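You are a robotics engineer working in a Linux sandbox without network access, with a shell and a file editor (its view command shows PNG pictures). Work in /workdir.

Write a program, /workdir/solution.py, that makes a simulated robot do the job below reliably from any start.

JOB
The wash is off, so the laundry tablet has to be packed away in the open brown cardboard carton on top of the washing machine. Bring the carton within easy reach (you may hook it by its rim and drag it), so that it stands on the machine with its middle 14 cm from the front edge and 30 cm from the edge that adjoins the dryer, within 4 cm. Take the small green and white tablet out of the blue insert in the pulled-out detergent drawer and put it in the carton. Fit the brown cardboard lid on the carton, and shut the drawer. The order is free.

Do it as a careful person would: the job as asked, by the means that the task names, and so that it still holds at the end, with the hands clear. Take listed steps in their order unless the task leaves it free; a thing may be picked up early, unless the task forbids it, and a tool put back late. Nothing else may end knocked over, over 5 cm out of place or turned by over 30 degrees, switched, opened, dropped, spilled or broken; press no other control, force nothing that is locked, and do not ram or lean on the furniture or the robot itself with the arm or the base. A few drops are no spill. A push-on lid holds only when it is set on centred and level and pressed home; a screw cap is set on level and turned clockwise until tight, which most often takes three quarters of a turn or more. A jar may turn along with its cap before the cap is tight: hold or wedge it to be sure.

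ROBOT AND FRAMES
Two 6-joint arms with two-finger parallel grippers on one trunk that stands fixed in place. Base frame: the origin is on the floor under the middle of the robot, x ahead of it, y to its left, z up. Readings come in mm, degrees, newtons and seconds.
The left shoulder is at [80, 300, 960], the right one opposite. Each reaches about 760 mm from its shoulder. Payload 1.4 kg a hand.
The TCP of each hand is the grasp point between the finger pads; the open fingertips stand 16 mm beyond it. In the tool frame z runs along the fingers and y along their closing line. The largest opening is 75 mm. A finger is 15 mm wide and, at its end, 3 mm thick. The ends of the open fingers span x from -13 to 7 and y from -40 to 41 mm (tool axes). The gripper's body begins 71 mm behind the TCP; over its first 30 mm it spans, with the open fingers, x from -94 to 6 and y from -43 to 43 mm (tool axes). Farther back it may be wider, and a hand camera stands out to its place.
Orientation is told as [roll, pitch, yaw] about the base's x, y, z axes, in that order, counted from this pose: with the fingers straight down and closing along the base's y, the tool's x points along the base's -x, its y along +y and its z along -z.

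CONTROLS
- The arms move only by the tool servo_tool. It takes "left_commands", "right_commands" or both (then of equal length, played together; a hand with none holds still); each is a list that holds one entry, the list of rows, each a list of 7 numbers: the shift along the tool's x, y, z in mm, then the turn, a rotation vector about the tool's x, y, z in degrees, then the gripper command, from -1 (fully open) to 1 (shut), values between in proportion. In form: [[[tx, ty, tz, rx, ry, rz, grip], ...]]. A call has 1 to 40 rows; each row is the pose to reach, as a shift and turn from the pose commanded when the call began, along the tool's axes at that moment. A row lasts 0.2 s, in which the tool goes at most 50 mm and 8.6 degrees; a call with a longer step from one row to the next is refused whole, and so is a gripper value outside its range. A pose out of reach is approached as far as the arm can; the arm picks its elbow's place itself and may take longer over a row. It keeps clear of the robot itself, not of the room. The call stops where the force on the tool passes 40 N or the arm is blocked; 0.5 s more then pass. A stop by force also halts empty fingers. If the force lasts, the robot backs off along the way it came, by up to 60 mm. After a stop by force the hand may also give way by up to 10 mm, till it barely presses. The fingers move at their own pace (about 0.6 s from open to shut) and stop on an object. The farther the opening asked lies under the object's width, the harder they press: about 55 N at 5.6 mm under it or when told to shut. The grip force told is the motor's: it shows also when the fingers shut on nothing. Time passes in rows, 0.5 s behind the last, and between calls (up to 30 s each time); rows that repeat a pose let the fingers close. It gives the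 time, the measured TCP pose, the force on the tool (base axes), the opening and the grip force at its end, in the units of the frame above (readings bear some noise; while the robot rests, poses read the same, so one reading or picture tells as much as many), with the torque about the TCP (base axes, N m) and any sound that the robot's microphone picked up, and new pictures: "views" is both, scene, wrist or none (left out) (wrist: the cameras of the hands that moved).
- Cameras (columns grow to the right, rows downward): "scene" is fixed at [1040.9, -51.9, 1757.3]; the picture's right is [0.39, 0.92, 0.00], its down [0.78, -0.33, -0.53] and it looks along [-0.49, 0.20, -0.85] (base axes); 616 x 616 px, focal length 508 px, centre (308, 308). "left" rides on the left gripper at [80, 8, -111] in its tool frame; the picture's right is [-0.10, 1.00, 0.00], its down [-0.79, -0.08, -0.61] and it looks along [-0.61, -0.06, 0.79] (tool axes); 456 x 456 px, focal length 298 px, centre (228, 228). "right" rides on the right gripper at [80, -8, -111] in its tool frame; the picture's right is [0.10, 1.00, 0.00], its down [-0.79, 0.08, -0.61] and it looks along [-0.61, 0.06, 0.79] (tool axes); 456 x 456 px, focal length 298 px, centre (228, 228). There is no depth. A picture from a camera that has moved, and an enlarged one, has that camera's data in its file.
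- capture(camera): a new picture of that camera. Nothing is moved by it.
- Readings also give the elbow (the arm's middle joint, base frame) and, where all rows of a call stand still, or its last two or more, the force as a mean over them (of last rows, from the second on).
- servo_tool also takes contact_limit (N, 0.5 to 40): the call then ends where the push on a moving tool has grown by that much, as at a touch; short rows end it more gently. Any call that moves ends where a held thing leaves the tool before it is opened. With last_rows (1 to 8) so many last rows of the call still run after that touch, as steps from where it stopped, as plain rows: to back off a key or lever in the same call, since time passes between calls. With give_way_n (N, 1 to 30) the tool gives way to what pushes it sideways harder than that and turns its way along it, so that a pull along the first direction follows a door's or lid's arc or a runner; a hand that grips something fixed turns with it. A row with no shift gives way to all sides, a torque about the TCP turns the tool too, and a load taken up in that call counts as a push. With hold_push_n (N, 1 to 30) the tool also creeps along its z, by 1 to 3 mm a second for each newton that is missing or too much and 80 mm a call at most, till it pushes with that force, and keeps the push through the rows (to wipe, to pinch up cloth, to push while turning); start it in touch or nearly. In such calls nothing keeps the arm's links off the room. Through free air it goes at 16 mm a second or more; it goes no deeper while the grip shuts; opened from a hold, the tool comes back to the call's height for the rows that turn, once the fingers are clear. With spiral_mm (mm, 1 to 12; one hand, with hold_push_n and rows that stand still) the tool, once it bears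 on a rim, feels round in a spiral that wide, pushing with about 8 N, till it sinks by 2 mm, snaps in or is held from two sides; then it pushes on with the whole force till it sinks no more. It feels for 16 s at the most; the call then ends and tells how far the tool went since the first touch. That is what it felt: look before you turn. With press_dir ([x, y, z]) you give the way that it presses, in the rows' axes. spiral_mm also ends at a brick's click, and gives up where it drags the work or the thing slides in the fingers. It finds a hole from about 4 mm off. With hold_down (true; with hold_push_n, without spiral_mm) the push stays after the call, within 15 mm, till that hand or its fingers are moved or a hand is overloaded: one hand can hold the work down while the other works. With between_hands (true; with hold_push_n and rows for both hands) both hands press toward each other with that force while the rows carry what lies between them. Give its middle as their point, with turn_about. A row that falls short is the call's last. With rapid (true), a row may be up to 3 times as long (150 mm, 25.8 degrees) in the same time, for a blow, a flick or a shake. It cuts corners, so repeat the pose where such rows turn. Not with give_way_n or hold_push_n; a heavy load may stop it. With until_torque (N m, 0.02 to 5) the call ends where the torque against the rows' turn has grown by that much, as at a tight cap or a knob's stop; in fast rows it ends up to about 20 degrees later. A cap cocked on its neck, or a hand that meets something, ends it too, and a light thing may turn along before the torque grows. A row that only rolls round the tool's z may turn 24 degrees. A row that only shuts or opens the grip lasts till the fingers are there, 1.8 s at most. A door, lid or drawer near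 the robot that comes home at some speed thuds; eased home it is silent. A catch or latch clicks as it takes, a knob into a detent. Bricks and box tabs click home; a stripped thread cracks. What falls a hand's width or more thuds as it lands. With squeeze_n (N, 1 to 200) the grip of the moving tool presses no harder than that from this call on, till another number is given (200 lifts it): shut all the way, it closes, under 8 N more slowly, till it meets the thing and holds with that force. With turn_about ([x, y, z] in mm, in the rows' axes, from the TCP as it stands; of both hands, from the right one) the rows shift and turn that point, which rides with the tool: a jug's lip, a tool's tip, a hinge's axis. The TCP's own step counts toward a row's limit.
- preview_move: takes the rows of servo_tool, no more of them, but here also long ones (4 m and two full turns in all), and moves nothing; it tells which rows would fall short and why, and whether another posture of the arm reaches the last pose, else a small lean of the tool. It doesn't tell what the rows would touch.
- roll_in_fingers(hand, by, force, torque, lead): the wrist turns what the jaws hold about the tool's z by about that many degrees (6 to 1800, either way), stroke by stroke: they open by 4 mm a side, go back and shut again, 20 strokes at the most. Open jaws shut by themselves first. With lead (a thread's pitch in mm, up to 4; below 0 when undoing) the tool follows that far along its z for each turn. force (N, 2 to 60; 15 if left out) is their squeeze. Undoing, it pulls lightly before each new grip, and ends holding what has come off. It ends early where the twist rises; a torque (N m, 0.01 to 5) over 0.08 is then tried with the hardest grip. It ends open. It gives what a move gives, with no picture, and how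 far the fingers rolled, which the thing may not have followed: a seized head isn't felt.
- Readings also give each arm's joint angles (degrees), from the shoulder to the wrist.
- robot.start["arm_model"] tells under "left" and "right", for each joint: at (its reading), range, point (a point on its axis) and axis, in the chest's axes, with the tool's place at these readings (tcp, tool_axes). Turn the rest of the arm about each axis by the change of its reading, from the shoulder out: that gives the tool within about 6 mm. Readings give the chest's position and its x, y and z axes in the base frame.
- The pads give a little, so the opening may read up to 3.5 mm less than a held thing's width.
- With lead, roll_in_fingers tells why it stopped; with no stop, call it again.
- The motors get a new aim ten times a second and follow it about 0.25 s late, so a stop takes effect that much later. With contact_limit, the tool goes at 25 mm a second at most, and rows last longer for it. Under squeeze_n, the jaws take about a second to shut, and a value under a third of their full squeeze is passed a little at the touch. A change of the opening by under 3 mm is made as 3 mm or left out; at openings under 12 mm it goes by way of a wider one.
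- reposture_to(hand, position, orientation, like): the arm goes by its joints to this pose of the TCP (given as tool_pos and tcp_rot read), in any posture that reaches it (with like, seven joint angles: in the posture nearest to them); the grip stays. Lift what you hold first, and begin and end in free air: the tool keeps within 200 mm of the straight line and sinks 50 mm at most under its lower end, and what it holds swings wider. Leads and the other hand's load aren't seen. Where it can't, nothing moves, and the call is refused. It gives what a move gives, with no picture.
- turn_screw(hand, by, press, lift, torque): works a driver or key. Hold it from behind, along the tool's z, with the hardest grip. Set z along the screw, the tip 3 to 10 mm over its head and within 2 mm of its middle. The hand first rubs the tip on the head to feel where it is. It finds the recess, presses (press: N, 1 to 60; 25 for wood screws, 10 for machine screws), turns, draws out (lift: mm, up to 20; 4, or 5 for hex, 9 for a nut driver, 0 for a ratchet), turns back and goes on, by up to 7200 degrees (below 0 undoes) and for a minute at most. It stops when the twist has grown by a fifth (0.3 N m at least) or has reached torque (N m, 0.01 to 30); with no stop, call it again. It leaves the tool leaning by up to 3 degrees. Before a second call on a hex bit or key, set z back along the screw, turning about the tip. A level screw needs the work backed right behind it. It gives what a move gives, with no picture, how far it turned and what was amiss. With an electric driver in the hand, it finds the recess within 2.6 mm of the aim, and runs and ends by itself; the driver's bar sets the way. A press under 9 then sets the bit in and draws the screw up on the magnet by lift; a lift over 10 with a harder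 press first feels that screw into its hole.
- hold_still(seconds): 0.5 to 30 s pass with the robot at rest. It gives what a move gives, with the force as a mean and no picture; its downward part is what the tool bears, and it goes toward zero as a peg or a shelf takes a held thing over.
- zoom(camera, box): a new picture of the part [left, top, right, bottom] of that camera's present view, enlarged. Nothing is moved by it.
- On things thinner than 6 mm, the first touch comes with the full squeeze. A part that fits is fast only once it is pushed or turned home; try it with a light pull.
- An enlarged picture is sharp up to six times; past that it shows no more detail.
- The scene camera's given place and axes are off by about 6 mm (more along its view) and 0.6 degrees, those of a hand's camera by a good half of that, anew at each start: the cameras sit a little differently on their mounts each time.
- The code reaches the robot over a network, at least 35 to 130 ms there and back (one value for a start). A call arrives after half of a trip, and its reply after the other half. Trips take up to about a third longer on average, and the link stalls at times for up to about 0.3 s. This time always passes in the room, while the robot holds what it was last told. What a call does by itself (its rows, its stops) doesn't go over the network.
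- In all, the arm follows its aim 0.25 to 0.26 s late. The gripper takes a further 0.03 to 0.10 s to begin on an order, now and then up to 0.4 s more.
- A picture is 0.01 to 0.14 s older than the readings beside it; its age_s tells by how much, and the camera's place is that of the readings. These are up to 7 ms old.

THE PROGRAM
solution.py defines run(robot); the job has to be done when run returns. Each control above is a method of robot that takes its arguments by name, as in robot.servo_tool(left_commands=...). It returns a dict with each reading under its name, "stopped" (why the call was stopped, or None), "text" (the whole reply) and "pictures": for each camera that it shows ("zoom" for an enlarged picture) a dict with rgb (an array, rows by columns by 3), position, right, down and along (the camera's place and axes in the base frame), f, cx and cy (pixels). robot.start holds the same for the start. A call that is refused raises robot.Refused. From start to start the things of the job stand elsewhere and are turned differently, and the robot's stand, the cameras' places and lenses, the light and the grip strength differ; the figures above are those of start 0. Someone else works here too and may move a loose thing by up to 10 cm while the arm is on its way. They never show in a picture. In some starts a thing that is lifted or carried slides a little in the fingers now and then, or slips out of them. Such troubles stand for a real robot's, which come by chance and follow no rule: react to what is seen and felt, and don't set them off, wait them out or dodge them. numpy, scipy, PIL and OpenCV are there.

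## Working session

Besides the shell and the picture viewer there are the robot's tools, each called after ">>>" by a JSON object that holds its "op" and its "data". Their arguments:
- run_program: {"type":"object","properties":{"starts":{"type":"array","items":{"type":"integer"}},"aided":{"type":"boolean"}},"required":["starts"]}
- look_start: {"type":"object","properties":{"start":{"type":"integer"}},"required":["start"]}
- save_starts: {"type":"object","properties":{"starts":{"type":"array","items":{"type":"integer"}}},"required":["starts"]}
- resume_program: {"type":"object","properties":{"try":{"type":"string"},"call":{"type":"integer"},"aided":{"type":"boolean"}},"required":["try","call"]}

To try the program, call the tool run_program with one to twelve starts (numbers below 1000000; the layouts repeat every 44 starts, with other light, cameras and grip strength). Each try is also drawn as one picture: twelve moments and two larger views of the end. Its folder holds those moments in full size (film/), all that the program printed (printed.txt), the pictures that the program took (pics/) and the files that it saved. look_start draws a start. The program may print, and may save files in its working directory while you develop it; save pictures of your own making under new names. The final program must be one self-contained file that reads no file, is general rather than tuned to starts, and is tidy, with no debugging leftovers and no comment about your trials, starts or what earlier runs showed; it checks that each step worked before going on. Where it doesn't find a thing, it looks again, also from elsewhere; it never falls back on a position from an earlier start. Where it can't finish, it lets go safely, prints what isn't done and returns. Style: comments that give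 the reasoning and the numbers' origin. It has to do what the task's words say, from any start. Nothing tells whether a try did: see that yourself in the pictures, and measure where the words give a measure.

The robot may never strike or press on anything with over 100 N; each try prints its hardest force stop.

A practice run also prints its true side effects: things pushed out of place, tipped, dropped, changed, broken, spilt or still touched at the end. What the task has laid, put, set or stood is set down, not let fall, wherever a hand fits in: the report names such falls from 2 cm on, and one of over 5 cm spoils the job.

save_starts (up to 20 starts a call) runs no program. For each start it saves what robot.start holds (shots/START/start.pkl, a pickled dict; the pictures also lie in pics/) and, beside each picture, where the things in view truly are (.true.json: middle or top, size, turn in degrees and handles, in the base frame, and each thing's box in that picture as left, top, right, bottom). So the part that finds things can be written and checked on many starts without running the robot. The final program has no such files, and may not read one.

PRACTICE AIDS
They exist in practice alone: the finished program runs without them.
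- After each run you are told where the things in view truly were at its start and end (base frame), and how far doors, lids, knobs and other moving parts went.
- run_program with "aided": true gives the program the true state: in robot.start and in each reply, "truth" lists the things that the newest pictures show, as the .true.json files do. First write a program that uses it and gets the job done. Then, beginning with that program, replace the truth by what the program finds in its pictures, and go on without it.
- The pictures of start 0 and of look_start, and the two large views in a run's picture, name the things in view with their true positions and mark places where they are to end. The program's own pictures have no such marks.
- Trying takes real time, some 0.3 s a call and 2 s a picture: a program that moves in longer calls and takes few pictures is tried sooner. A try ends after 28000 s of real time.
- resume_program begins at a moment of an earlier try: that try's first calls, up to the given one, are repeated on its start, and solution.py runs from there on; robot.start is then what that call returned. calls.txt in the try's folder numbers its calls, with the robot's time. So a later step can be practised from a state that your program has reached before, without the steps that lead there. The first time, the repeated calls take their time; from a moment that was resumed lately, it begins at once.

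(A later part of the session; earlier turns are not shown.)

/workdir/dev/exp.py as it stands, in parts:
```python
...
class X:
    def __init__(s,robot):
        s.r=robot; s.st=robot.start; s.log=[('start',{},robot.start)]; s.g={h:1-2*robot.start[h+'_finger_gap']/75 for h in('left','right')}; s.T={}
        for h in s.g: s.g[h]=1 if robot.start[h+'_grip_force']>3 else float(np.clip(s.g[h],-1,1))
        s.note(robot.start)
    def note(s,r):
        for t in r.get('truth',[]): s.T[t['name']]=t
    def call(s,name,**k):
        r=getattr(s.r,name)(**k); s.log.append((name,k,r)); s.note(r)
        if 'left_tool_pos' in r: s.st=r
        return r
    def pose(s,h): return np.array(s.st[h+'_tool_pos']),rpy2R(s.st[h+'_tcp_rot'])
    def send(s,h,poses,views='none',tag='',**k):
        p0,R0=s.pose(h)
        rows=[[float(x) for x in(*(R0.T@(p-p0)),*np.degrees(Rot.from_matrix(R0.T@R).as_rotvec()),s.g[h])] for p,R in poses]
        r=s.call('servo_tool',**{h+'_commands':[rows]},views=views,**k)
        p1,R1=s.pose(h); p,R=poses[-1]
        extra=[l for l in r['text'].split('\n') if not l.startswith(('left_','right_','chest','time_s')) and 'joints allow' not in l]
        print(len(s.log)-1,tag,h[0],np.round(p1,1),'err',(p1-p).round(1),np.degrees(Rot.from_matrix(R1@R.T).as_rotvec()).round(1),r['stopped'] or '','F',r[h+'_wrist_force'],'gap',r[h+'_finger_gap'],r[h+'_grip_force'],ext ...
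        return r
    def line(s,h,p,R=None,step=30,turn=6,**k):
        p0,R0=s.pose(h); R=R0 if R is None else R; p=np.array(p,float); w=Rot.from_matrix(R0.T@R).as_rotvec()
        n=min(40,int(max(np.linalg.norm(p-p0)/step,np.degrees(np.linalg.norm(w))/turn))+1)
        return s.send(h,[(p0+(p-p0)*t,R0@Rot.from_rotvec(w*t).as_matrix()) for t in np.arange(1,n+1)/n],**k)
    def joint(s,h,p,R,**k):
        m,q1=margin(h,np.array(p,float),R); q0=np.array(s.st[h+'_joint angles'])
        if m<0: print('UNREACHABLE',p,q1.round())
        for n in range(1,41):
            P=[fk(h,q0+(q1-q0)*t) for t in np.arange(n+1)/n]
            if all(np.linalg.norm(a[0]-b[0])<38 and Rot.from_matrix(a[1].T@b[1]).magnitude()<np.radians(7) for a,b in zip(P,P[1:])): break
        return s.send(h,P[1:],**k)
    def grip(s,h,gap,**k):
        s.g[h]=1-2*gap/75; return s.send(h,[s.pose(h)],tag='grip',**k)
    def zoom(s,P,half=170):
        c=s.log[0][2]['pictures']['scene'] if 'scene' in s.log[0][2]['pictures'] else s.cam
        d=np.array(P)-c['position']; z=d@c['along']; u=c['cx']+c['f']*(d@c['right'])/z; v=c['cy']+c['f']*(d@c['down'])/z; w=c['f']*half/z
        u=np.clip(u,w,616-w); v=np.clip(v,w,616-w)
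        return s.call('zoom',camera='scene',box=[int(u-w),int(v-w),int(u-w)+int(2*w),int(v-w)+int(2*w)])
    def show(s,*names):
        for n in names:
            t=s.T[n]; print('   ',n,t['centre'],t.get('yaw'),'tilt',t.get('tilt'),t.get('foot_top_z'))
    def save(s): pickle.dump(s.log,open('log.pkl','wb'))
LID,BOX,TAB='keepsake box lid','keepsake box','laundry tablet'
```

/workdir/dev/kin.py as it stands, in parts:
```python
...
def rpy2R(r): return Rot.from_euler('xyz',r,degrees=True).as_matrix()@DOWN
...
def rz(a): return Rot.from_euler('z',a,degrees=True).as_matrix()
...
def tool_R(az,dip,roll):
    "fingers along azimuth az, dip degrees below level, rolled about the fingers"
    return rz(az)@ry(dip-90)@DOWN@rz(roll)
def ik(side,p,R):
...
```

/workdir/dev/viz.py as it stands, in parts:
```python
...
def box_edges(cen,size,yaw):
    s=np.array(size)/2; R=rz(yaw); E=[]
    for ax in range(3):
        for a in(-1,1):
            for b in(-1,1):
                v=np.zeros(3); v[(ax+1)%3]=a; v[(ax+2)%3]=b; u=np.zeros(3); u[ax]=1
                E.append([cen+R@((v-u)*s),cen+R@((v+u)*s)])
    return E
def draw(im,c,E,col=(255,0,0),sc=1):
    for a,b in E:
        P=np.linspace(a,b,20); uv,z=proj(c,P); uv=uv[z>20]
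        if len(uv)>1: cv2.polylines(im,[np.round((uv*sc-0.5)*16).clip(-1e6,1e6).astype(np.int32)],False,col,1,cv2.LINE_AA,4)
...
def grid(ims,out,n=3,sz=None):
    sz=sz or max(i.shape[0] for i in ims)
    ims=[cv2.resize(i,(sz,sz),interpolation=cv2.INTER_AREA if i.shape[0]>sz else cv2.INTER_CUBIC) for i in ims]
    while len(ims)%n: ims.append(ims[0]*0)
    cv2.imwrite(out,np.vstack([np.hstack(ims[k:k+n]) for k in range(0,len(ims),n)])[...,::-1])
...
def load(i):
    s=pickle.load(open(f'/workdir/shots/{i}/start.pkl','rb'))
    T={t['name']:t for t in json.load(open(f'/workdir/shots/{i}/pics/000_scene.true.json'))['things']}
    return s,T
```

```bash
cd /workdir/dev; head -22 ../runs/006_start1/printed.txt | cut -c1-250; python3 - <<'E'
from viz import *
L=pickle.load(open('../runs/006_start1/log.pkl','rb'))
ims=[]
for i,(n,k,r) in enumerate(L):
    if 'left_tool_pos' in r: st=r
    if n=='zoom' and i<14:
        c=r['pictures']['zoom']; im=c['rgb'].copy(); p=np.array(st['left_tool_pos']); R=rpy2R(st['left_tcp_rot'])
        E=[]
        for z in(16,0,-71,-111,-166,-240):
            E.append([p+R@[-100,0,z],p+R@[100,0,z]]); E.append([p+R@[0,-40,z],p+R@[0,40,z]])
        E+= [[p+R@[0,0,16],p+R@[0,0,-240]],[p+R@[-44.6,0,16],p+R@[-44.6,0,-240]],[p+R@[80,0,-111],p+R@[80,16,-111]]]
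        draw(im,c,E); ims.append(im)
grid(ims,'a.png',2)
grid([L[i][2]['pictures']['left']['rgb'] for i in(15,17,18,20)],'b.png',4)
E
```

```text
1  l [303.3 301.8 924.5] err [-2.3  0.8 -4.7] [-0.   0.6 -0. ]  F [-1.9, 0.1, -2.3] gap 75.0 0.0 
UNREACHABLE [560, 260, 1080] [ 5. 49.  0. 14. 88. 93.  4.]
2  l [ 545.8  261.  1074.9] err [-2.3 -0.   5.3] [-0.3 -0.3  0.1]  F [-1.8, 2.0, -0.4] gap 75.0 0.0 
3  l [ 545.8  261.4 1075.6] err [-14.2   1.4  -4.4] [-0.1 -0.5  0.1]  F [-2.5, -0.6, -1.1] gap 75.0 0.0 ['left hand out of reach, approached as far as the arm can: row 1 (row 1: joint 4 at its end (1 is at the shoulder); short by 18.0 mm and 1.0 degr
5  l [ 563.3  259.9 1076.6] err [ 3.3 -0.1 -3.4] [-0.1  0.4 -0.1]  F [6.6, 0.2, 1.9] gap 75.0 0.0 
6  l [ 559.3  260.5 1080. ] err [-0.7  0.5  0. ] [ 0.2 -0.1 -0.1]  F [3.2, 1.2, -0.6] gap 75.0 0.0 
8  l [ 559.   261.  1088.2] err [-1.   1.   8.2] [-0.3 -0.9  0. ]  F [-0.3, 0.5, 1.4] gap 75.0 0.0 
9  l [ 559.9  260.3 1079.9] err [-0.1  0.3 -0.1] [-0.1 -0.2  0.1]  F [3.7, -0.4, 2.1] gap 75.0 0.0 
11  l [ 560.9  258.1 1072.6] err [ 0.9 -1.9 -7.4] [ 0.9  0.9 -0.1]  F [5.2, -2.3, -0.7] gap 75.0 0.0 
12  l [ 559.8  260.4 1078.9] err [-0.2  0.4 -1.1] [-0.1  0.2 -0.1]  F [3.7, -1.3, 0.5] gap 75.0 0.0 
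14  l [ 498.5  300.6 1004.5] err [-1.5  0.6  4.5] [-0.6 -0.8  0.7]  F [1.3, -0.4, 0.0] gap 75.0 0.1 
[-122.0472605    -2.11333973    0.        ] [-0.98162718 -0.190809    0.        ] 10.999999999999993
15  l [372.7 382.9 929. ] err [ 6.2  0.8 -3. ] [ 0.2  0.4 -0.4]  F [5.6, 0.2, 0.8] gap 75.0 0.1 
16  l [364.7 383.  902.1] err [-1.8  0.9  0.1] [ 0.1  0.6 -0.3]  F [-0.9, 0.1, -1.1] gap 75.0 0.1 
17  l [365.7 380.9 879.1] err [-0.8 -1.2  8.1] [ 0.3 -1.  -0.1]  F [-0.1, -0.1, 2.9] gap 75.0 0.0 
18  l [365.2 380.5 875.2] err [-1.3 -1.6  4.2] [-0.3 -0.6 -0. ]  F [-5.8, -2.0, 3.6] gap 75.0 0.0 
19 grip l [365.  380.5 875.5] err [-0.2  0.   0.3] [0. 0. 0.]  F [-2.8, -1.5, 5.2] gap 72.1 7.3 
    keepsake box lid [468.0, 381.0, 862.0] -33.0 tilt 0 [850.0, 875.0]
20  l [365.1 381.5 886.8] err [ -1.4  -0.6 -25.2] [-0.3  0.5  0.3] stopped in row 3 (left hand): the held thing left the tool; the commanded pose is now the measured one F [2.0, -0.9, -0.3] gap 58.0 0.1 ['stopped in row 3 (left hand): the held thing 
    keepsake box lid [469.0, 381.0, 862.0] -33.0 tilt 0 [850.0, 875.0]
22  l [359.3 379.9 886. ] err [-7.2 -2.2 12. ] [-0.3  0.9  0.2]  F [0.0, 0.8, 8.3] gap 24.6 3.4 
23 grip l [366.2 381.5 878.3] err [ 6.9  1.6 -7.7] [ 0.3 -1.2 -0. ]  F [0.6, -1.0, 0.8] gap 74.8 0.1 Traceback (most recent call last):
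  File "<stdin>", line 14, in <module>
KeyError: 'left'
```

View /workdir/dev/a.png

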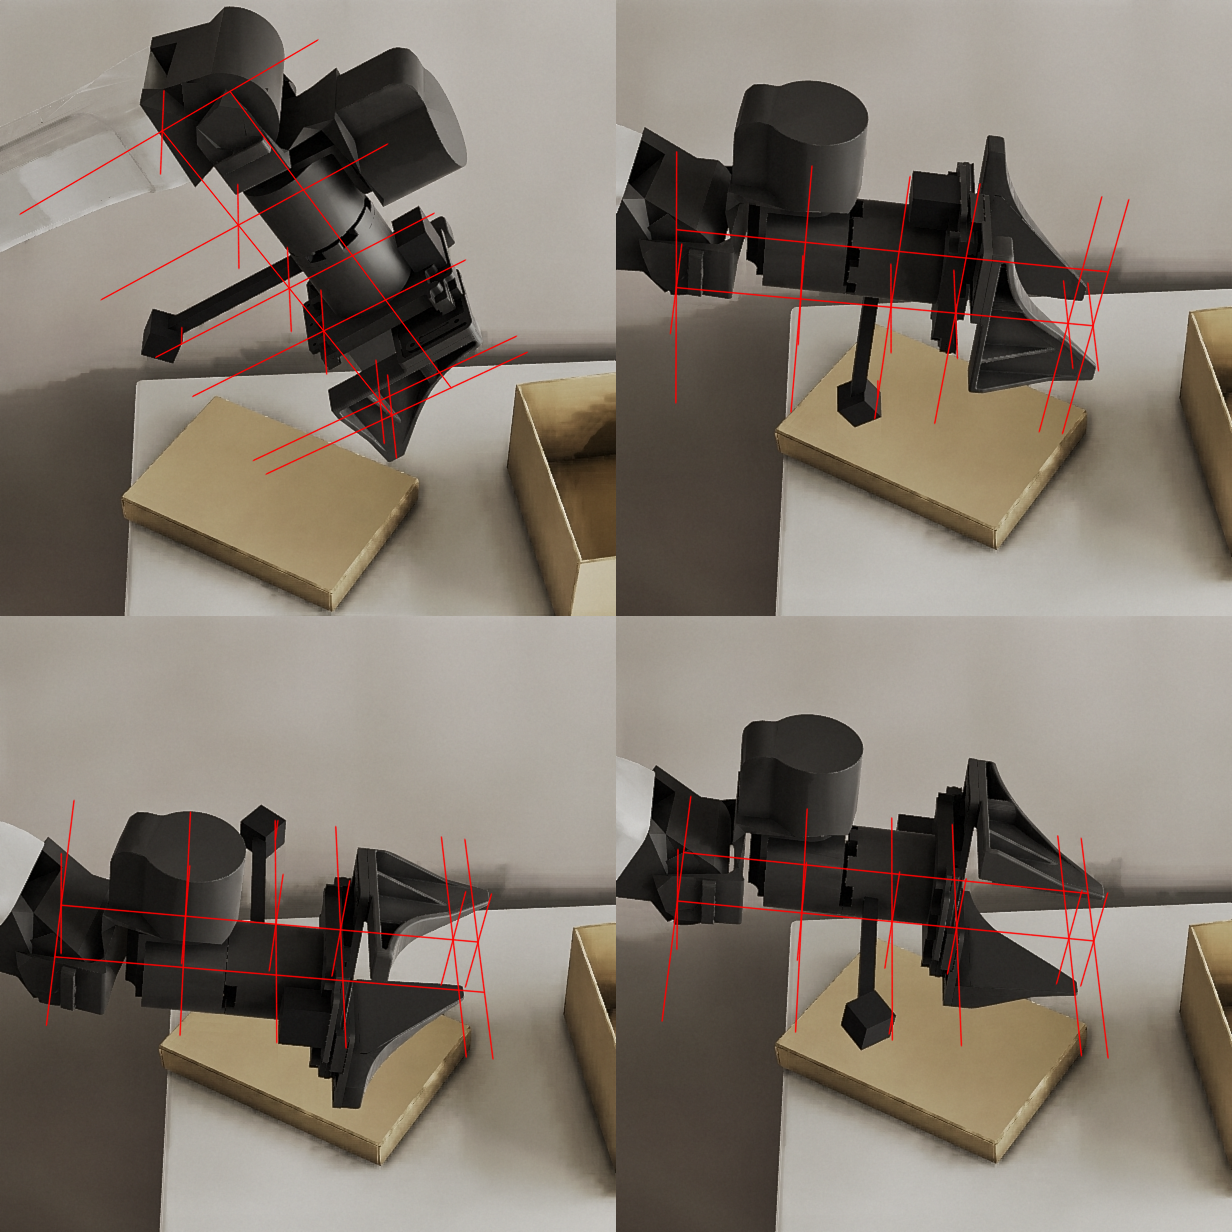

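```bash
cd /workdir/dev; cat > fit0.py <<'E'
import numpy as np, cv2
from kin import *
from scipy.ndimage import gaussian_filter1d
def rv(w): return Rot.from_rotvec(np.radians(w)).as_matrix()
class View:
    def __init__(s,pic,white=None):
        s.pic=pic; s.p=np.array(pic['position'],float); s.R=np.array([pic['right'],pic['down'],pic['along']],float).T
        s.f=pic['f']; s.c=np.array([pic['cx'],pic['cy']])
        a=pic['rgb'].astype(np.float32)
        if white is None:
            g=a.sum(2); m=(g>np.percentile(g,75))&(a.max(2)<250); white=np.median(a[m],0)
        s.white=white; a=a/np.float32(white)
        s.L=a.mean(2); s.K=(a[...,1]-a[...,2])-0.4*(a[...,0]-a[...,1]); s.B=a[...,2]-a[...,0]; s.a=a
    def proj(s,P,d=None):
        p,R=(s.p,s.R) if d is None else (s.p+d[:3],rv(d[3:])@s.R)
        q=(P-p)@R
        return s.c-0.5+s.f*q[...,:2]/np.maximum(q[...,2:],1)
def samp(im,uv):
    sh=uv.shape[:-1]; m=uv.reshape(sh[0],-1,2).astype(np.float32)
    return cv2.remap(im,m[...,0],m[...,1],cv2.INTER_LINEAR,borderMode=cv2.BORDER_CONSTANT,borderValue=np.nan).reshape(sh)
def pieces(a,b,step=30):
    a=np.array(a,float); b=np.array(b,float); n=max(1,int(round(np.linalg.norm(b-a)/step))); t=np.linspace(0.06,0.94,n+1)[:,None]
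    P=a+(b-a)*t; return list(zip(P[:-1],P[1:]))
def box_outline(size,eye):
    "silhouette edges of a box, eye in the box's frame; ordered so that the inside lies to the same side"
    h=np.array(size)/2; out=[]
    for ax in range(3):
        i,j=(ax+1)%3,(ax+2)%3
        for si in(-1,1):
            for sj in(-1,1):
                vi=si*eye[i]>h[i]; vj=sj*eye[j]>h[j]
                if vi==vj: continue
                a=np.zeros(3); a[i]=si*h[i]; a[j]=sj*h[j]; b=a.copy(); a[ax]=-h[ax]; b[ax]=h[ax]
                if np.cross(a-eye,b-eye)@(-eye)<0: a,b=b,a
                out+=pieces(a,b)
    return np.array(out)
def fit(view,fn,x0,sig,kinds,reach=14,verbose=False,rng=np.random.default_rng(0)):
    """fn(x)-> N,2,2 pixel ends"""
    x=np.array(x0,float); sig=np.array(sig,float)
    for rch,sm in((reach,2.0),(reach/2,1.2),(4,0.8),(3,0.8)):
        E=fn(x); t=E[:,1]-E[:,0]; t/=np.linalg.norm(t,axis=1)[:,None]+1e-9; n=np.stack([-t[:,1],t[:,0]],1)
        J=np.stack([((fn(x+0.01*sig*e)-E).mean(1)*n).sum(1)*100 for e in np.eye(len(x))],1)
        o=np.arange(-rch-3,rch+3.01,0.5); al=np.linspace(0,1,9)
        uv=E[:,0,None,None]+(E[:,1]-E[:,0])[:,None,None]*al[None,:,None,None]+n[:,None,None]*o[None,None,:,None]
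        def grad(im): return np.nan_to_num(gaussian_filter1d(samp(im,uv).mean(1),1.6,axis=1,order=1)*2)
        gK,gL,gB=grad(view.K),grad(view.L),grad(view.B)
        r=np.where(kinds[:,None]==0,gK/0.02,np.where(kinds[:,None]==1,gB/0.04,np.where(kinds[:,None]==2,gL/0.04,np.abs(gL)/0.04)))
        r=np.maximum(r,0)
        peak=(r>=np.roll(r,1,1))&(r>np.roll(r,-1,1))&(r>0.3); peak[:,:4]=False; peak[:,-4:]=False
        den=np.roll(r,1,1)+np.roll(r,-1,1)-2*r; pos=o+np.where(peak,0.25*(np.roll(r,1,1)-np.roll(r,-1,1))/np.minimum(den,-1e-9),0)
        w0=peak*r/(1+r)*(r/(r.max(1,keepdims=True)+1e-9))**0.5
        z0=(x-x0)/sig; d=np.zeros(len(x))
        for s_ in np.geomspace(rch/1.5,0.5*sm,10):
            w=w0*np.exp(-0.5*((pos-(J@d)[:,None])/s_)**2); W=w.sum(1); tgt=(w*pos).sum(1)/(W+1e-9); W=W/(W+0.1)/max(s_/2,0.5)**2
            d=np.linalg.solve(J.T@(J*W[:,None])+np.eye(len(x)),J.T@(W*tgt)-z0)
        x=x+d*sig
    W=(w0*np.exp(-0.5*((pos-(J@d)[:,None])/1.0)**2)).sum(1)
    return x,W,np.sqrt(np.diag(np.linalg.inv(J.T@(J*(4*W/(W+.1))[:,None])+np.eye(len(x)))))*sig
def calib(view,T):
    P=[];K=[]
    for n,k in(('keepsake box',0),('keepsake box lid',0),('laundry soap bar',0)):
        if n not in T or n=='laundry soap bar': continue
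        t=T[n]; c=np.array(t['centre']); c[2]=np.mean(t['foot_top_z']); R=rz(t['yaw'])
        e=box_outline(t['size'],R.T@(view.p-c))@R.T+c; P.append(e); K+=[k]*len(e)
    t=T['laundry tablet']; c=np.array(t['centre']); R=rz(t['yaw'])
    e=box_outline([110,110,50],R.T@(view.p-c-[0,0,12])); e=e[(e[:,:,2]>24).all(1)]@R.T+c+[0,0,12]; P.append(e); K+=[1]*len(e)
    P=np.concatenate(P)
    return fit(view,lambda x:view.proj(P,x),np.zeros(6),[6,6,6,.5,.5,.5],np.array(K))+(P,)
E
python3 - <<'E'
from fit0 import *
from viz import *
ims=[]
for i in range(24):
    s,T=load(i); v=View(s['pictures']['scene']); x,W,sd,P=calib(v,T)
    print(i,x.round(2),(W>0.2).mean().round(2),sd.round(1))
    if i in(1,4,5,14,21,12):
        t=T['laundry tablet']; R=rz(t['yaw']+90); o=np.array(t['centre']); o[2]=850
        U,V=np.meshgrid(np.arange(-160,560,1.1),np.arange(600,-120,-1.1))
        uv=v.proj(o+np.stack([U,V,0*U],-1)@R.T,x).astype(np.float32)
        im=cv2.remap(v.pic['rgb'],uv[...,0],uv[...,1],cv2.INTER_CUBIC)
        for u in range(-100,600,100): 
            for w in range(-100,600,100): cv2.drawMarker(im,(int((u+160)/1.1),int((600-w)/1.1)),(255,0,0),markerSize=8)
        ims.append(im)
grid(ims,'a.png',3)
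E
```

```text
0 [ 8.98 -7.68 -2.08  0.19 -0.27 -0.74] 0.75 [2.8 3.2 2.1 0.2 0.2 0.1]
1 [-2.46 -6.19  3.45  0.22  0.1  -0.28] 0.8 [3.1 2.4 2.8 0.2 0.2 0.1]
2 [ 3.73 -3.59  5.85 -0.32  0.23 -0.39] 0.95 [1.5 2.  1.9 0.1 0.1 0.1]
3 [ 3.58 -8.15 -6.97 -0.11  0.61  0.07] 1.0 [3.  2.2 2.7 0.2 0.1 0.1]
4 [ 6.44 -1.55  5.68 -0.05 -0.12  0.08] 0.9 [2.1 2.4 2.  0.1 0.1 0.1]
5 [ 0.27 -4.88 -2.42  0.45 -0.44 -0.46] 0.92 [4.  2.6 3.4 0.2 0.2 0.1]
6 [-0.31 -1.07 -1.65  0.75 -0.17 -0.25] 0.88 [3.3 2.1 2.8 0.2 0.1 0.1]
7 [-3.27 -3.57  3.06  0.45 -0.36  0.2 ] 0.95 [1.3 1.4 1.5 0.1 0.1 0. ]
8 [ 7.38 -2.68  0.96  0.02  0.17 -0.42] 0.85 [2.4 2.8 2.2 0.1 0.1 0.1]
9 [-8.47 -6.25 -2.03  0.36 -0.3  -0.43] 0.9 [2.2 2.2 1.8 0.1 0.1 0.1]
10 [ 3.87 -8.85  3.53  0.15  0.   -0.67] 0.95 [1.4 1.5 1.5 0.1 0.1 0.1]
11 [ 3.93  1.52  1.86 -0.12  0.43  0.38] 0.78 [1.3 1.1 1.9 0.1 0.1 0.1]
12 [ 2.89 -3.73 -2.34 -0.27  0.41 -0.46] 0.82 [3.  1.9 2.6 0.1 0.1 0.1]
13 [-6.04  0.7   1.95 -0.35  0.17 -0.45] 0.89 [1.7 2.1 1.7 0.1 0.1 0.1]
14 [ 9.42  2.09  7.88  0.28 -0.28  0.09] 1.0 [2.4 1.6 1.8 0.1 0.1 0.1]
15 [-6.   10.85  7.66 -0.49  0.44 -0.29] 1.0 [3.  2.7 2.5 0.1 0.2 0.1]
16 [  1.06  -7.07 -12.34  -0.34  -0.09  -0.17] 0.92 [3.2 2.9 2.6 0.2 0.1 0.1]
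17 [ 3.73 -4.57  3.14  0.81  0.56 -0.19] 0.9 [1.8 2.4 1.8 0.1 0.1 0.1]
18 [ 2.61 -2.01  1.81  0.36  0.64  0.09] 1.0 [1.3 1.9 1.7 0.1 0.1 0.1]
19 [-3.21 -1.74  8.59 -0.28 -0.27  0.17] 0.98 [0.8 1.1 1.3 0.1 0.1 0. ]
20 [-0.99 -5.86  0.65  1.32 -0.29 -0.04] 1.0 [1.6 2.  2.1 0.1 0.1 0.1]
21 [-2.12 -4.63 -6.33  0.19  0.2   0.06] 0.87 [2.7 3.7 2.7 0.1 0.2 0.1]
22 [ 4.55 -0.57  2.22  0.64 -0.01  0.41] 0.87 [1.2 2.  1.7 0.1 0.1 0.1]
23 [-2.02 -0.76  0.89 -0.02 -0.33 -0.22] 0.95 [0.9 1.5 1.3 0.1 0.1 0.1]
```

View /workdir/dev/a.png

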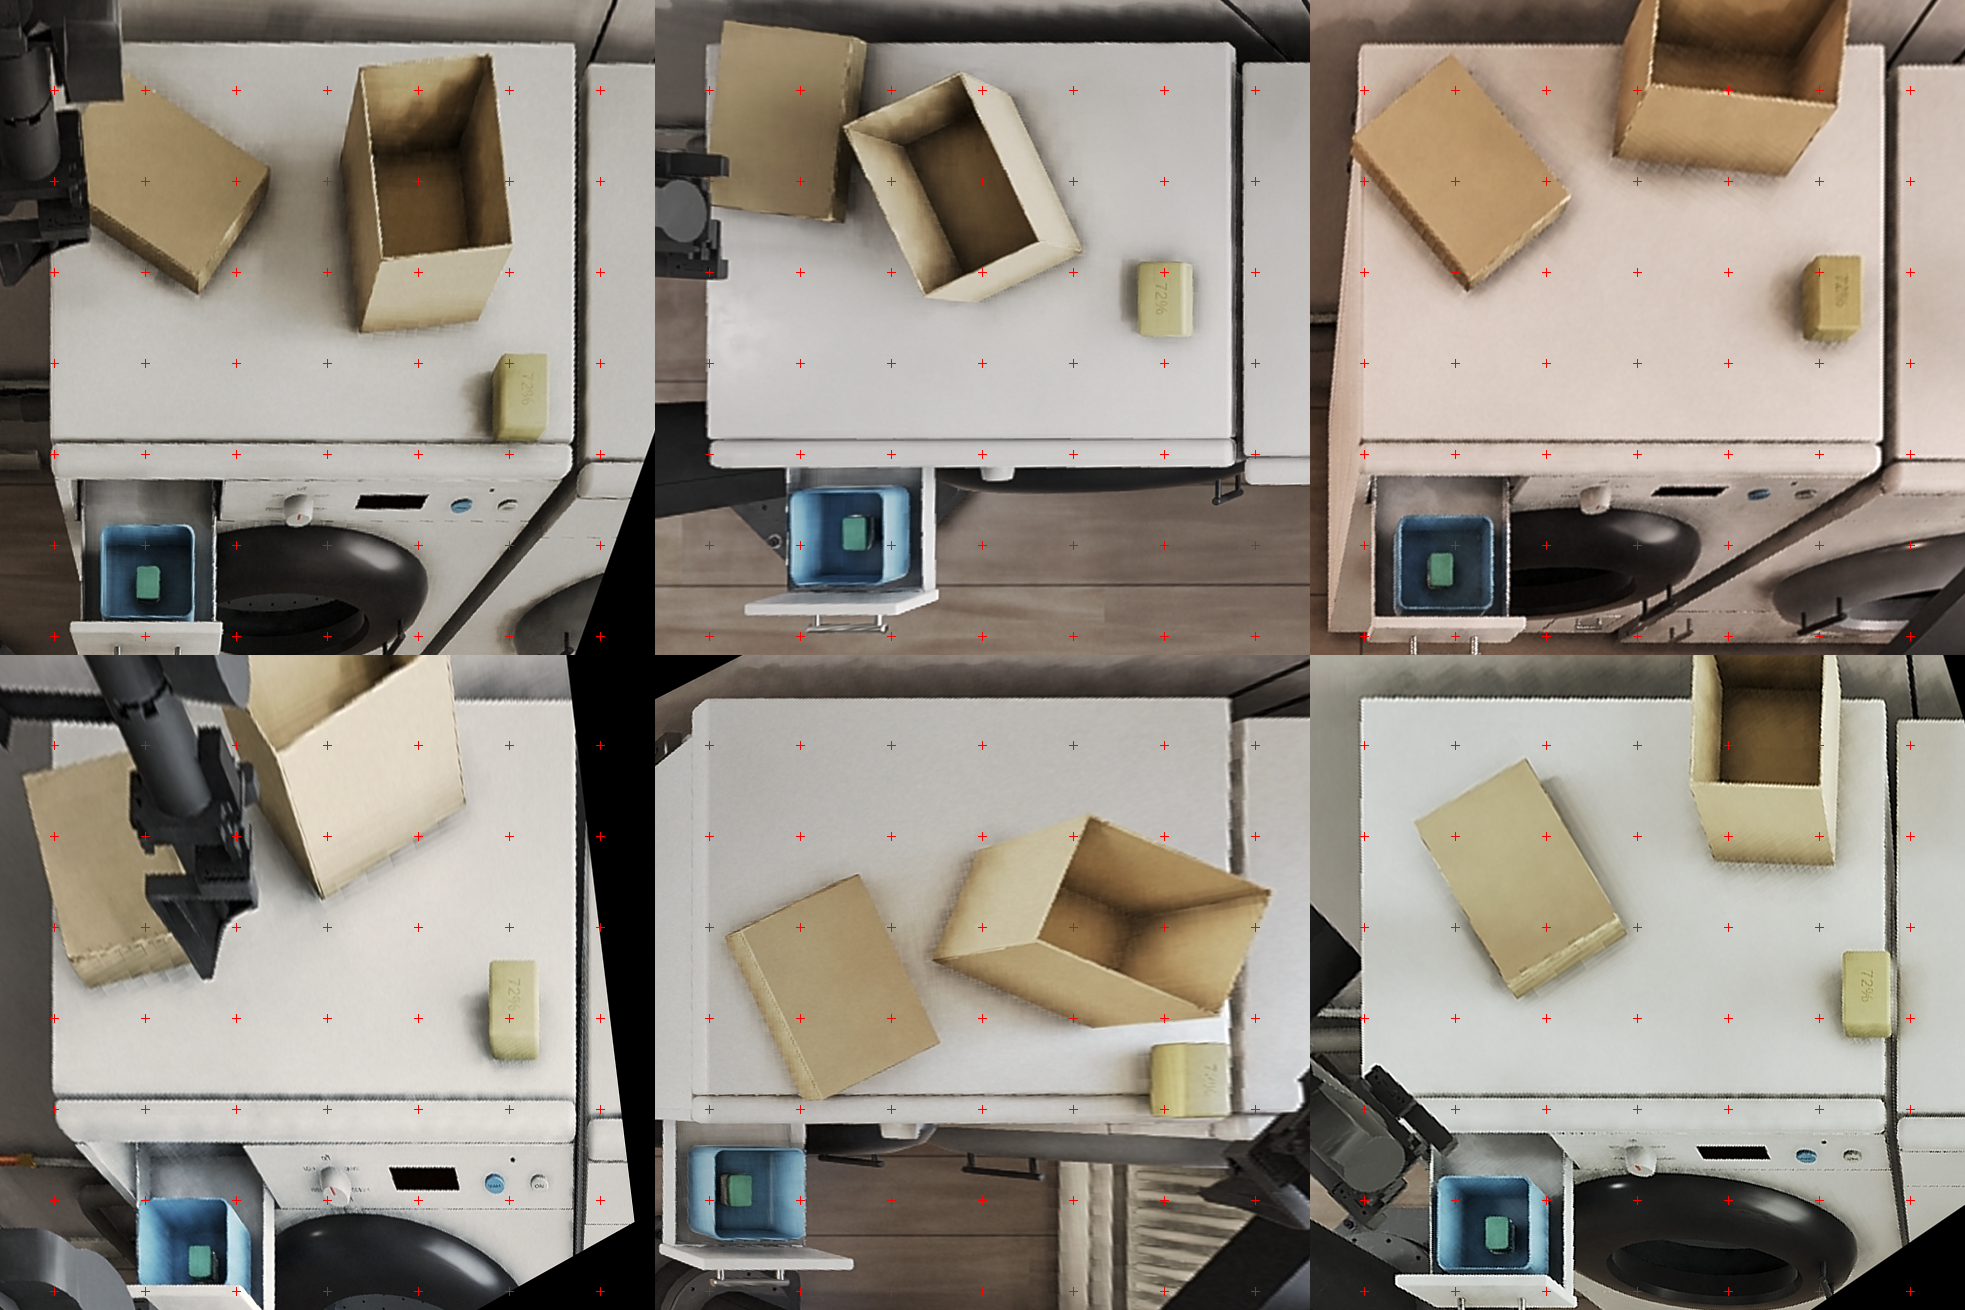

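```bash
cd /workdir; python3 - <<'E'
s=open('dev/exp.py').read()
s=s.replace("        s.note(robot.start)\n","        s.note(robot.start); s.cmd={h:s.pose(h) for h in s.g}\n",1)
s=s.replace("""        p0,R0=s.pose(h)
        rows=""","""        p0,R0=s.cmd[h]
        rows=""")
s=s.replace("p1,R1=s.pose(h); p,R=poses[-1]","p1,R1=s.pose(h); p,R=poses[-1]; s.cmd[h]=(p1,R1) if r['stopped'] else (p,R)")
s=s.replace("p0,R0=s.pose(h); R=R0 if","p0,R0=s.cmd[h]; R=R0 if")
s=s.replace("q0=np.array(s.st[h+'_joint angles'])","q0=ik(h,*s.cmd[h])[0]")
s=s.replace("return s.send(h,[s.pose(h)],tag='grip',**k)","return s.send(h,[s.cmd[h]],tag='grip',**k)")
s=s.replace("    def grip(","""    def settle(s,h,p,R,n=2,tol=2,**k):
        for i in range(n):
            p1,R1=s.pose(h); c,C=s.cmd[h]
            if np.linalg.norm(p1-p)<tol: break
            s.line(h,c+p-p1,R@R1.T@C,tag='settle',**k)
    def grip(""")
open('dev/exp.py','w').write(s)
E
cat > solution.py <<'E'
import sys
sys.path.insert(0,'/workdir/dev')
from exp import *
def run(robot):
    x=X(robot)
    try: main(x)
    finally: x.save()
def drag(x,h,goal,yaw,az0,press=12):
    t=x.T[LID]; c=np.array(t['centre']); dy=(yaw-t['yaw']+90)%180-90
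    R=tool_R(0,78,0); R=rz(az0)@R
    top=np.array([c[0],c[1],875])-16*R[:,2]
    x.joint(h,top+[0,0,35],R); x.line(h,top+[0,0,8],R,step=10); x.line(h,top+[0,0,-press],R,step=5,tag='press',views='scene'); x.show(LID)
    n=int(max(np.hypot(*(goal-c[:2]))/12,abs(dy)/3))+1; P=[]
    for k in range(1,n+1):
        Q=rz(dy*k/n)@R; P.append((np.array([*(c[:2]+(goal-c[:2])*k/n),875-press])-16*Q[:,2],Q))
    for part in np.array_split(np.arange(n),3):
        x.send(h,[P[k] for k in part],views='scene',tag='drag'); x.show(LID); print('      want',(P[part[-1]][0]+16*P[part[-1]][1][:,2]).round(),t['yaw']+dy*(part[-1]+1)/n)
    x.line(h,x.cmd[h][0]+[0,0,50],step=10,views='scene'); x.show(LID)
def main(x):
    h='left'
    x.line(h,x.pose(h)[0]+[0,0,45]); x.grip(h,60)
    drag(x,h,np.array([440,200.]),-90,10)
    drag(x,h,np.array([440,135.]),-90,-20)
    x.joint(h,[450,200,1000],tool_R(0,60,0))
    t=x.T[BOX]; c=np.array(t['centre']); B=rz(t['yaw'])
    g=c+B@[-95,35,0]; g[2]=932; R=tool_R(t['yaw']-90,45,0); x.grip(h,60)
    x.joint(h,g+[-20,0,70],R); x.line(h,g,R,step=10); x.settle(h,g,R); x.zoom(g)
    x.grip(h,0,squeeze_n=15,views='both'); x.show(BOX)
    goal=np.array([633,230,898.]); dy=-20; p0,R0=x.cmd[h]; P=[]
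    for k in np.arange(1,16)/15:
        Q=rz(dy*k); P.append((c+(goal-c)*k+Q@(p0-c),Q@R0))
    x.send(h,P,views='scene',tag='carton'); x.show(BOX)
    x.grip(h,60,views='scene'); x.show(BOX)
    x.line(h,x.cmd[h][0]+[-20,0,70],step=15,views='scene'); x.show(BOX)
    x.joint(h,[330,430,1020],tool_R(20,50,0))
    h='right'
    t=x.T[LID]; c=np.array(t['centre']); L=rz(t['yaw'])
    k,d=min([(L@[a*100,b*70,0],L@[a,b,0]/2**.5) for a in(-1,1) for b in(-1,1)],key=lambda e:e[1]@[0.7,0.7,0])
    az=np.degrees(np.arctan2(-d[1],-d[0])); R=tool_R(az,10,90); print(az,R.round(2))
    p=c+k-d*10; p[2]=862
    x.joint(h,p+d*70+[0,0,60],R); x.line(h,p+d*50,R); x.settle(h,p+d*50,R,views='wrist'); x.line(h,x.cmd[h][0]-d*50,step=10); x.settle(h,p,R); x.zoom(p,120); x.call('capture',camera=h)
    x.grip(h,0,squeeze_n=20,views='both'); x.show(LID); x.zoom(p,120)
    x.line(h,x.cmd[h][0]+[0,0,60],step=10,views='both'); x.show(LID); x.zoom(c+[0,0,50])
    x.line(h,x.cmd[h][0]+[0,0,90],step=15,views='both'); x.show(LID); x.zoom(c+[0,0,150])
E
```

```text
(no output)
```

>>> {"op": "run_program", "data": {"starts": [1], "aided": true}}

```text
start 1: the program ran to its end; ended at 64 s after 43 calls; force stops 0; side effects: none; picture: runs/007_start1/film.png
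truly, at the start (base frame, mm): keepsake box middle [743.0, 327.0, 898.0], turned 96.0 degrees; washing machine top top [640.0, 310.0, 850.0], turned -90.0 degrees; laundry tablet middle [454.0, -8.0, 754.0], turned -90.0 degrees; keepsake box lid middle [467.0, 380.0, 862.0], turned -34.0 degrees; washing machine detergent drawer middle [454.0, -33.0, 763.0], slid to 170.0 (shut 0.0, open 170.0); detergent insert middle [454.0, -8.0, 766.0], turned 0.0 degrees; washing machine programme dial middle [632.0, 69.0, 779.0], turned to 0.0 degrees (shut 0.0, open 300.0)
truly, at the end (base frame, mm): keepsake box middle [742.0, 325.0, 898.0], turned 95.0 degrees; washing machine top top [640.0, 310.0, 850.0], turned -90.0 degrees; keepsake box lid middle [464.0, 82.0, 883.0], turned -81.0 degrees; washing machine detergent drawer middle [454.0, 60.0, 763.0], slid to 76.8 (shut 0.0, open 170.0); detergent insert middle [453.0, 83.0, 766.0], turned 0.0 degrees; washing machine programme dial middle [632.0, 69.0, 779.0], turned to 0.0 degrees (shut 0.0, open 300.0); washing machine start key middle [827.0, 77.0, 775.0], slid to -0.0 (shut 0.0, open 2.0)
truly, parts that move: washing machine detergent drawer slides from 0 (shut) to 170 (open) mm: 170 at the start, 76.6 to 170 on the way, 76.8 at the end; washing machine programme dial turns from 0 (shut) to 300 (open) degrees: 0 at the start, 0 to 0 on the way, 0 at the end; washing machine start key slides from 0 (shut) to 2 (open) mm: -0 at the start, -0 to -0 on the way, -0 at the end; washing machine door turns from 0 (shut) to 125 (open) degrees: 0 at the start, 0 to 0 on the way, 0 at the end; washing machine power key slides from 0 (shut) to 2 (open) mm: -0 at the start, -0 to -0 on the way, -0 at the end
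 0.1 ['left hand out of reach, approached as far as the arm can: row 1 (row 1: the arm is stretched; short by 11.0 mm and 0.0 degrees)']
22 settle l [686.  230.3 967. ] err [-106.1    3.8  129.3] [-0.7 -1.6 -1. ]  F [-1.3, -1.1, 1.2] gap 60.0 0.1 ['left hand out of reach, approached as far as the arm can: row 1 (row 1: the arm is stretched; short by 18.0 mm and 0.0 degrees)']
24 grip l [686.  231.1 966.7] err [-106.1    4.6  129. ] [-0.7 -1.6 -0.7]  F [-1.3, 0.3, 1.2] gap 0.1 0.0 
    keepsake box [743.0, 327.0, 898.0] 96.0 tilt 0 [850.0, 946.0]
25 carton l [541.3 128.6 953.6] err [-103.4    9.8  115.9] [-0.3 -1.1 -0.1]  F [-2.3, 1.5, -1.4] gap 0.1 0.1 
    keepsake box [742.0, 325.0, 898.0] 95.0 tilt 0 [850.0, 946.0]
26 grip l [541.7 127.9 954.4] err [-103.     9.1  116.7] [-0.3 -1.2 -0.5]  F [3.9, -0.6, -1.0] gap 59.8 0.2 
    keepsake box [742.0, 325.0, 898.0] 95.0 tilt 0 [850.0, 946.0]
27  l [ 520.1  127.7 1019.5] err [-104.6    8.9  111.8] [-0.3 -0.7 -0.6]  F [0.9, 1.3, -2.6] gap 59.8 0.0 
    keepsake box [742.0, 325.0, 898.0] 95.0 tilt 0 [850.0, 946.0]
28  l [ 227.3  445.9 1127.4] err [-102.7   15.9  107.4] [-0.2 -1.8 -0.4]  F [3.0, 1.2, 3.0] gap 59.8 0.0 
61.00000000000001 [[-0.87  0.08  0.48]
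 [ 0.48  0.15  0.86]
 [-0.    0.98 -0.17]]
29  r [376.4 -14.1 917.3] err [ 1.2  1.8 -4.7] [-0.5  0.5 -0.6]  F [3.9, 0.4, -2.9] gap 75.0 0.0 
30  r [380.6   2.4 872.7] err [-4.3  0.8 10.7] [ 1.1 -0.6  0.6]  F [-4.3, -3.4, 8.2] gap 74.7 0.0 
31 settle r [380.6   5.4 873. ] err [-8.6  4.6 21.7] [ 2.9 -1.6  2.1]  F [-5.3, -3.5, 9.9] gap 74.4 0.0 
32 settle r [380.2   7.7 872.4] err [-13.2  10.7  32.1] [ 4.8 -2.5  4.3]  F [-8.7, -2.4, 13.6] gap 74.1 0.1 
33  r [386.3  56.6 874.5] err [-31.4  15.9  34.2] [6.1 0.3 8.3]  F [-10.6, -4.0, 11.1] gap 74.2 0.2 
34 settle r [407.6  55.2 874.9] err [-32.9  25.8  47.1] [ 8.4 -0.6 10.3]  F [-8.6, -1.5, 11.9] gap 74.2 0.1 
35 settle r [423.7  47.5 873.1] err [-18.3  27.9  58.2] [ 9.8 -3.5  7.9]  F [-6.7, -0.5, 13.3] gap 74.0 0.1 
38 grip r [444.3  22.4 827.9] err [ 2.3  2.8 13. ] [ 1.4 -1.8  0.1]  F [0.3, -0.3, 4.2] gap 0.0 0.0 
    keepsake box lid [464.0, 82.0, 883.0] -81.0 tilt 62 [784.0, 981.0]
40  r [442.5  20.9 872.2] err [ 0.5  1.3 -2.7] [0.2 0.3 0.1]  F [2.5, 1.3, -4.1] gap 0.0 0.0 
    keepsake box lid [464.0, 82.0, 883.0] -81.0 tilt 62 [784.0, 981.0]
42  r [440.8  19.  958. ] err [-1.2 -0.6 -6.9] [-0.2  0.8 -0. ]  F [-1.8, 0.1, -5.2] gap 0.0 0.0 
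    keepsake box lid [464.0, 82.0, 883.0] -81.0 tilt 62 [784.0, 981.0]
```

```bash
cd /workdir; d=$(ls -d runs/* | tail -1); cut -c1-200 $d/printed.txt
```

```text
1  l [303.  301.2 924.3] err [-2.6  0.2 -4.9] [-0.   0.6 -0.1]  F [-2.7, 0.2, -3.0] gap 75.0 0.0 
2 grip l [303.6 301.9 925.4] err [-2.   0.9 -3.8] [-0.   0.5  0.1]  F [-0.8, 0.7, -1.5] gap 60.0 0.0 
3  l [460.7 376.4 927.4] err [-3.  -3.   1.7] [-0.1 -0.1 -0. ]  F [-8.4, -2.6, -2.1] gap 60.0 0.2 
4  l [465.  378.3 904.1] err [ 1.3 -1.1  5.4] [ 0.1 -0.7  0. ]  F [0.7, -1.0, 1.6] gap 60.0 0.1 
5 press l [465.1 378.6 891.5] err [ 1.4 -0.8 12.8] [ 0.1 -0.8  0. ]  F [3.9, 0.3, 7.8] gap 59.8 0.1 
    keepsake box lid [467.0, 380.0, 862.0] -34.0 tilt 0 [850.0, 875.0]
6 drag l [465.1 325.3 891.2] err [11.3 11.  12.5] [ 1.5 -2.9  1.1]  F [3.4, 3.3, 4.9] gap 59.8 0.1 
    keepsake box lid [469.0, 331.0, 862.0] -47.0 tilt 0 [850.0, 875.0]
      want [457. 314. 863.] -54.631578947368425
7 drag l [458.9 267.7 891.8] err [13.3  9.3 13.1] [ 1.1 -3.4  1.2]  F [5.0, 3.1, 6.1] gap 59.8 0.1 
    keepsake box lid [459.0, 276.0, 862.0] -56.0 tilt 0 [850.0, 875.0]
      want [449. 257. 863.] -72.31578947368422
8 drag l [448.7 207.  891.9] err [11.   4.6 13.2] [ 0.3 -3.2  0.9]  F [-3.5, 3.6, 3.2] gap 59.8 0.0 
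    keepsake box lid [442.0, 222.0, 862.0] -60.0 tilt 0 [850.0, 875.0]
      want [440. 200. 863.] -90.0
9  l [436.5 206.2 922.4] err [-1.2  3.8 -6.3] [0.8 0.8 0.3]  F [-0.1, 0.4, -2.2] gap 60.0 0.2 
    keepsake box lid [441.0, 222.0, 862.0] -60.0 tilt 0 [850.0, 875.0]
10  l [438.4 220.6 923.3] err [ 0.5 -2.5 -2.4] [-0.2  0.6 -0.6]  F [5.0, -1.8, 1.1] gap 60.0 0.1 
11  l [438.5 222.2 901.5] err [ 0.6 -0.9  2.8] [-0.4 -0.2 -0.4]  F [1.3, -0.5, 1.1] gap 60.0 0.0 
12 press l [440.5 222.  892.1] err [ 2.6 -1.1 13.4] [-0.5 -0.9 -0.2]  F [3.3, -0.3, 7.5] gap 59.8 0.1 
    keepsake box lid [441.0, 222.0, 862.0] -60.0 tilt 0 [850.0, 875.0]
13 drag l [440.6 201.  891.6] err [ 2.8  8.9 12.9] [ 1.2 -1.6  1.1]  F [-4.2, 3.0, 3.9] gap 60.0 0.2 
    keepsake box lid [444.0, 204.0, 862.0] -63.0 tilt 0 [850.0, 875.0]
      want [441. 190. 863.] -70.9090909090909
14 drag l [443.5 167.6 891.9] err [ 5.7  6.7 13.2] [ 0.8 -1.9  1.1]  F [-5.4, 4.2, 2.8] gap 60.0 0.0 
    keepsake box lid [446.0, 173.0, 862.0] -71.0 tilt 0 [850.0, 875.0]
      want [440. 159. 863.] -81.81818181818181
15 drag l [443.2 144.3 892.3] err [ 5.3  6.8 13.6] [ 0.6 -2.3  1. ]  F [-2.9, 2.5, 3.4] gap 59.8 0.0 
    keepsake box lid [444.0, 152.0, 862.0] -74.0 tilt 0 [850.0, 875.0]
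      want [440. 135. 863.] -90.0
16  l [437.6 138.9 928.8] err [-0.3  1.4  0.1] [ 0.3 -0.1  0.1]  F [-1.7, 1.3, -1.9] gap 60.0 0.1 
    keepsake box lid [444.0, 152.0, 862.0] -74.0 tilt 0 [850.0, 875.0]
17  l [449.5 198.7 997.5] err [-0.5 -1.3 -2.5] [ 0.   0.8 -0.5]  F [1.2, -0.8, 0.1] gap 60.0 0.1 
18 grip l [449.6 198.9 997.6] err [-0.4 -1.1 -2.4] [ 0.   0.8 -0.5]  F [3.2, -1.4, -0.1] gap 60.0 0.0 
UNREACHABLE [ 698.12193767  228.86192373 1002.        ] [  8.  63.   0.  14.  59. 100.  10.]
19  l [671.9 230.6 991.1] err [-1.  -1.9  1.9] [-0.3 -0.1 -0.2]  F [-3.6, 1.0, 0.7] gap 60.0 0.1 
20  l [680.5 230.1 985.3] err [-37.6   1.2  53.3] [-0.5 -1.1 -0.3]  F [-2.5, 0.0, 0.8] gap 60.0 0.0 ['left hand out of reach, approached as far as the arm can: row 2 (row 2: the arm is stretched; shor
21 settle l [681.8 230.  973. ] err [-73.9   2.4  94.3] [-0.6 -1.2 -0.6]  F [-1.1, -0.3, 1.0] gap 60.0 0.1 ['left hand out of reach, approached as far as the arm can: row 1 (row 1: the arm is stretche
22 settle l [686.  230.3 967. ] err [-106.1    3.8  129.3] [-0.7 -1.6 -1. ]  F [-1.3, -1.1, 1.2] gap 60.0 0.1 ['left hand out of reach, approached as far as the arm can: row 1 (row 1: the arm is stret
24 grip l [686.  231.1 966.7] err [-106.1    4.6  129. ] [-0.7 -1.6 -0.7]  F [-1.3, 0.3, 1.2] gap 0.1 0.0 
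    keepsake box [743.0, 327.0, 898.0] 96.0 tilt 0 [850.0, 946.0]
25 carton l [541.3 128.6 953.6] err [-103.4    9.8  115.9] [-0.3 -1.1 -0.1]  F [-2.3, 1.5, -1.4] gap 0.1 0.1 
    keepsake box [742.0, 325.0, 898.0] 95.0 tilt 0 [850.0, 946.0]
26 grip l [541.7 127.9 954.4] err [-103.     9.1  116.7] [-0.3 -1.2 -0.5]  F [3.9, -0.6, -1.0] gap 59.8 0.2 
    keepsake box [742.0, 325.0, 898.0] 95.0 tilt 0 [850.0, 946.0]
27  l [ 520.1  127.7 1019.5] err [-104.6    8.9  111.8] [-0.3 -0.7 -0.6]  F [0.9, 1.3, -2.6] gap 59.8 0.0 
    keepsake box [742.0, 325.0, 898.0] 95.0 tilt 0 [850.0, 946.0]
28  l [ 227.3  445.9 1127.4] err [-102.7   15.9  107.4] [-0.2 -1.8 -0.4]  F [3.0, 1.2, 3.0] gap 59.8 0.0 
61.00000000000001 [[-0.87  0.08  0.48]
 [ 0.48  0.15  0.86]
 [-0.    0.98 -0.17]]
29  r [376.4 -14.1 917.3] err [ 1.2  1.8 -4.7] [-0.5  0.5 -0.6]  F [3.9, 0.4, -2.9] gap 75.0 0.0 
30  r [380.6   2.4 872.7] err [-4.3  0.8 10.7] [ 1.1 -0.6  0.6]  F [-4.3, -3.4, 8.2] gap 74.7 0.0 
31 settle r [380.6   5.4 873. ] err [-8.6  4.6 21.7] [ 2.9 -1.6  2.1]  F [-5.3, -3.5, 9.9] gap 74.4 0.0 
32 settle r [380.2   7.7 872.4] err [-13.2  10.7  32.1] [ 4.8 -2.5  4.3]  F [-8.7, -2.4, 13.6] gap 74.1 0.1 
33  r [386.3  56.6 874.5] err [-31.4  15.9  34.2] [6.1 0.3 8.3]  F [-10.6, -4.0, 11.1] gap 74.2 0.2 
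34 settle r [407.6  55.2 874.9] err [-32.9  25.8  47.1] [ 8.4 -0.6 10.3]  F [-8.6, -1.5, 11.9] gap 74.2 0.1 
35 settle r [423.7  47.5 873.1] err [-18.3  27.9  58.2] [ 9.8 -3.5  7.9]  F [-6.7, -0.5, 13.3] gap 74.0 0.1 
38 grip r [444.3  22.4 827.9] err [ 2.3  2.8 13. ] [ 1.4 -1.8  0.1]  F [0.3, -0.3, 4.2] gap 0.0 0.0 
    keepsake box lid [464.0, 82.0, 883.0] -81.0 tilt 62 [784.0, 981.0]
40  r [442.5  20.9 872.2] err [ 0.5  1.3 -2.7] [0.2 0.3 0.1]  F [2.5, 1.3, -4.1] gap 0.0 0.0 
    keepsake box lid [464.0, 82.0, 883.0] -81.0 tilt 62 [784.0, 981.0]
42  r [440.8  19.  958. ] err [-1.2 -0.6 -6.9] [-0.2  0.8 -0. ]  F [-1.8, 0.1, -5.2] gap 0.0 0.0 
    keepsake box lid [464.0, 82.0, 883.0] -81.0 tilt 62 [784.0, 981.0]
```

```bash
cd /workdir/dev; cat > geo.py <<'E'
from fit0 import *
from viz import *
def aabb(lo,hi,R=np.eye(3),o=np.zeros(3)):
    lo=np.array(lo,float);hi=np.array(hi,float)
    return [[o+R@a,o+R@b] for a,b in box_edges((lo+hi)/2,hi-lo,0)]
ims=[]
for i in (3,4,14,19,1,20):
    s,T=load(i); v=View(s['pictures']['scene']); x,W,sd,P=calib(v,T)
    c=dict(v.pic); c['position']=v.p+x[:3]; Rc=rv(x[3:])@v.R; c['right'],c['down'],c['along']=Rc.T
    t=T['laundry tablet']; R=rz(t['yaw']+90); o=np.array(t['centre']); o[2]=0
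    uv=proj(c,o+[0,0,780])[0]; w=85; x0,y0=int(uv[0]-w),int(uv[1]-w); sc=3
    im=cv2.resize(cv2.getRectSubPix(c['rgb'],(2*w,2*w),(x0+w-.5,y0+w-.5)),None,fx=sc,fy=sc,interpolation=cv2.INTER_CUBIC)
    c['f']*=sc; c['cx']=(c['cx']-x0)*sc; c['cy']=(c['cy']-y0)*sc
    draw(im,c,aabb([-85,-82,732],[85,-68,818],R,o)); draw(im,c,aabb([-55,-55,791],[55,55,791],R,o),(0,255,0)); draw(im,c,[[o+R@[-40,-109,775],o+R@[40,-109,775]]])
    draw(im,c,aabb([-103,88,820],[472,115,850],R,o),(255,255,0))
    ims.append(im)
grid(ims,'a.png',3)
ims=[]
for i in (0,2,15,19,14,1):
    s,T=load(i); v=View(s['pictures']['scene']); x,W,sd,P=calib(v,T)
    c=dict(v.pic); c['position']=v.p+x[:3]; Rc=rv(x[3:])@v.R; c['right'],c['down'],c['along']=Rc.T
    im=(255*(c['rgb']/255)**.6).astype(np.uint8); draw(im,c,aabb([-90,-400,840],[120,400,890]))
    t=T['laundry tablet']; R=rz(t['yaw']+90); o=np.array(t['centre']); o[2]=0
    draw(im,c,[[o+R@[-600,620,0],o+R@[900,620,0]],[o+R@[-600,620,850],o+R@[900,620,850]]],(0,255,0))
    ims.append(im)
grid(ims,'b.png',3,sz=560)
E
python3 geo.py
```

```text
(no output)
```

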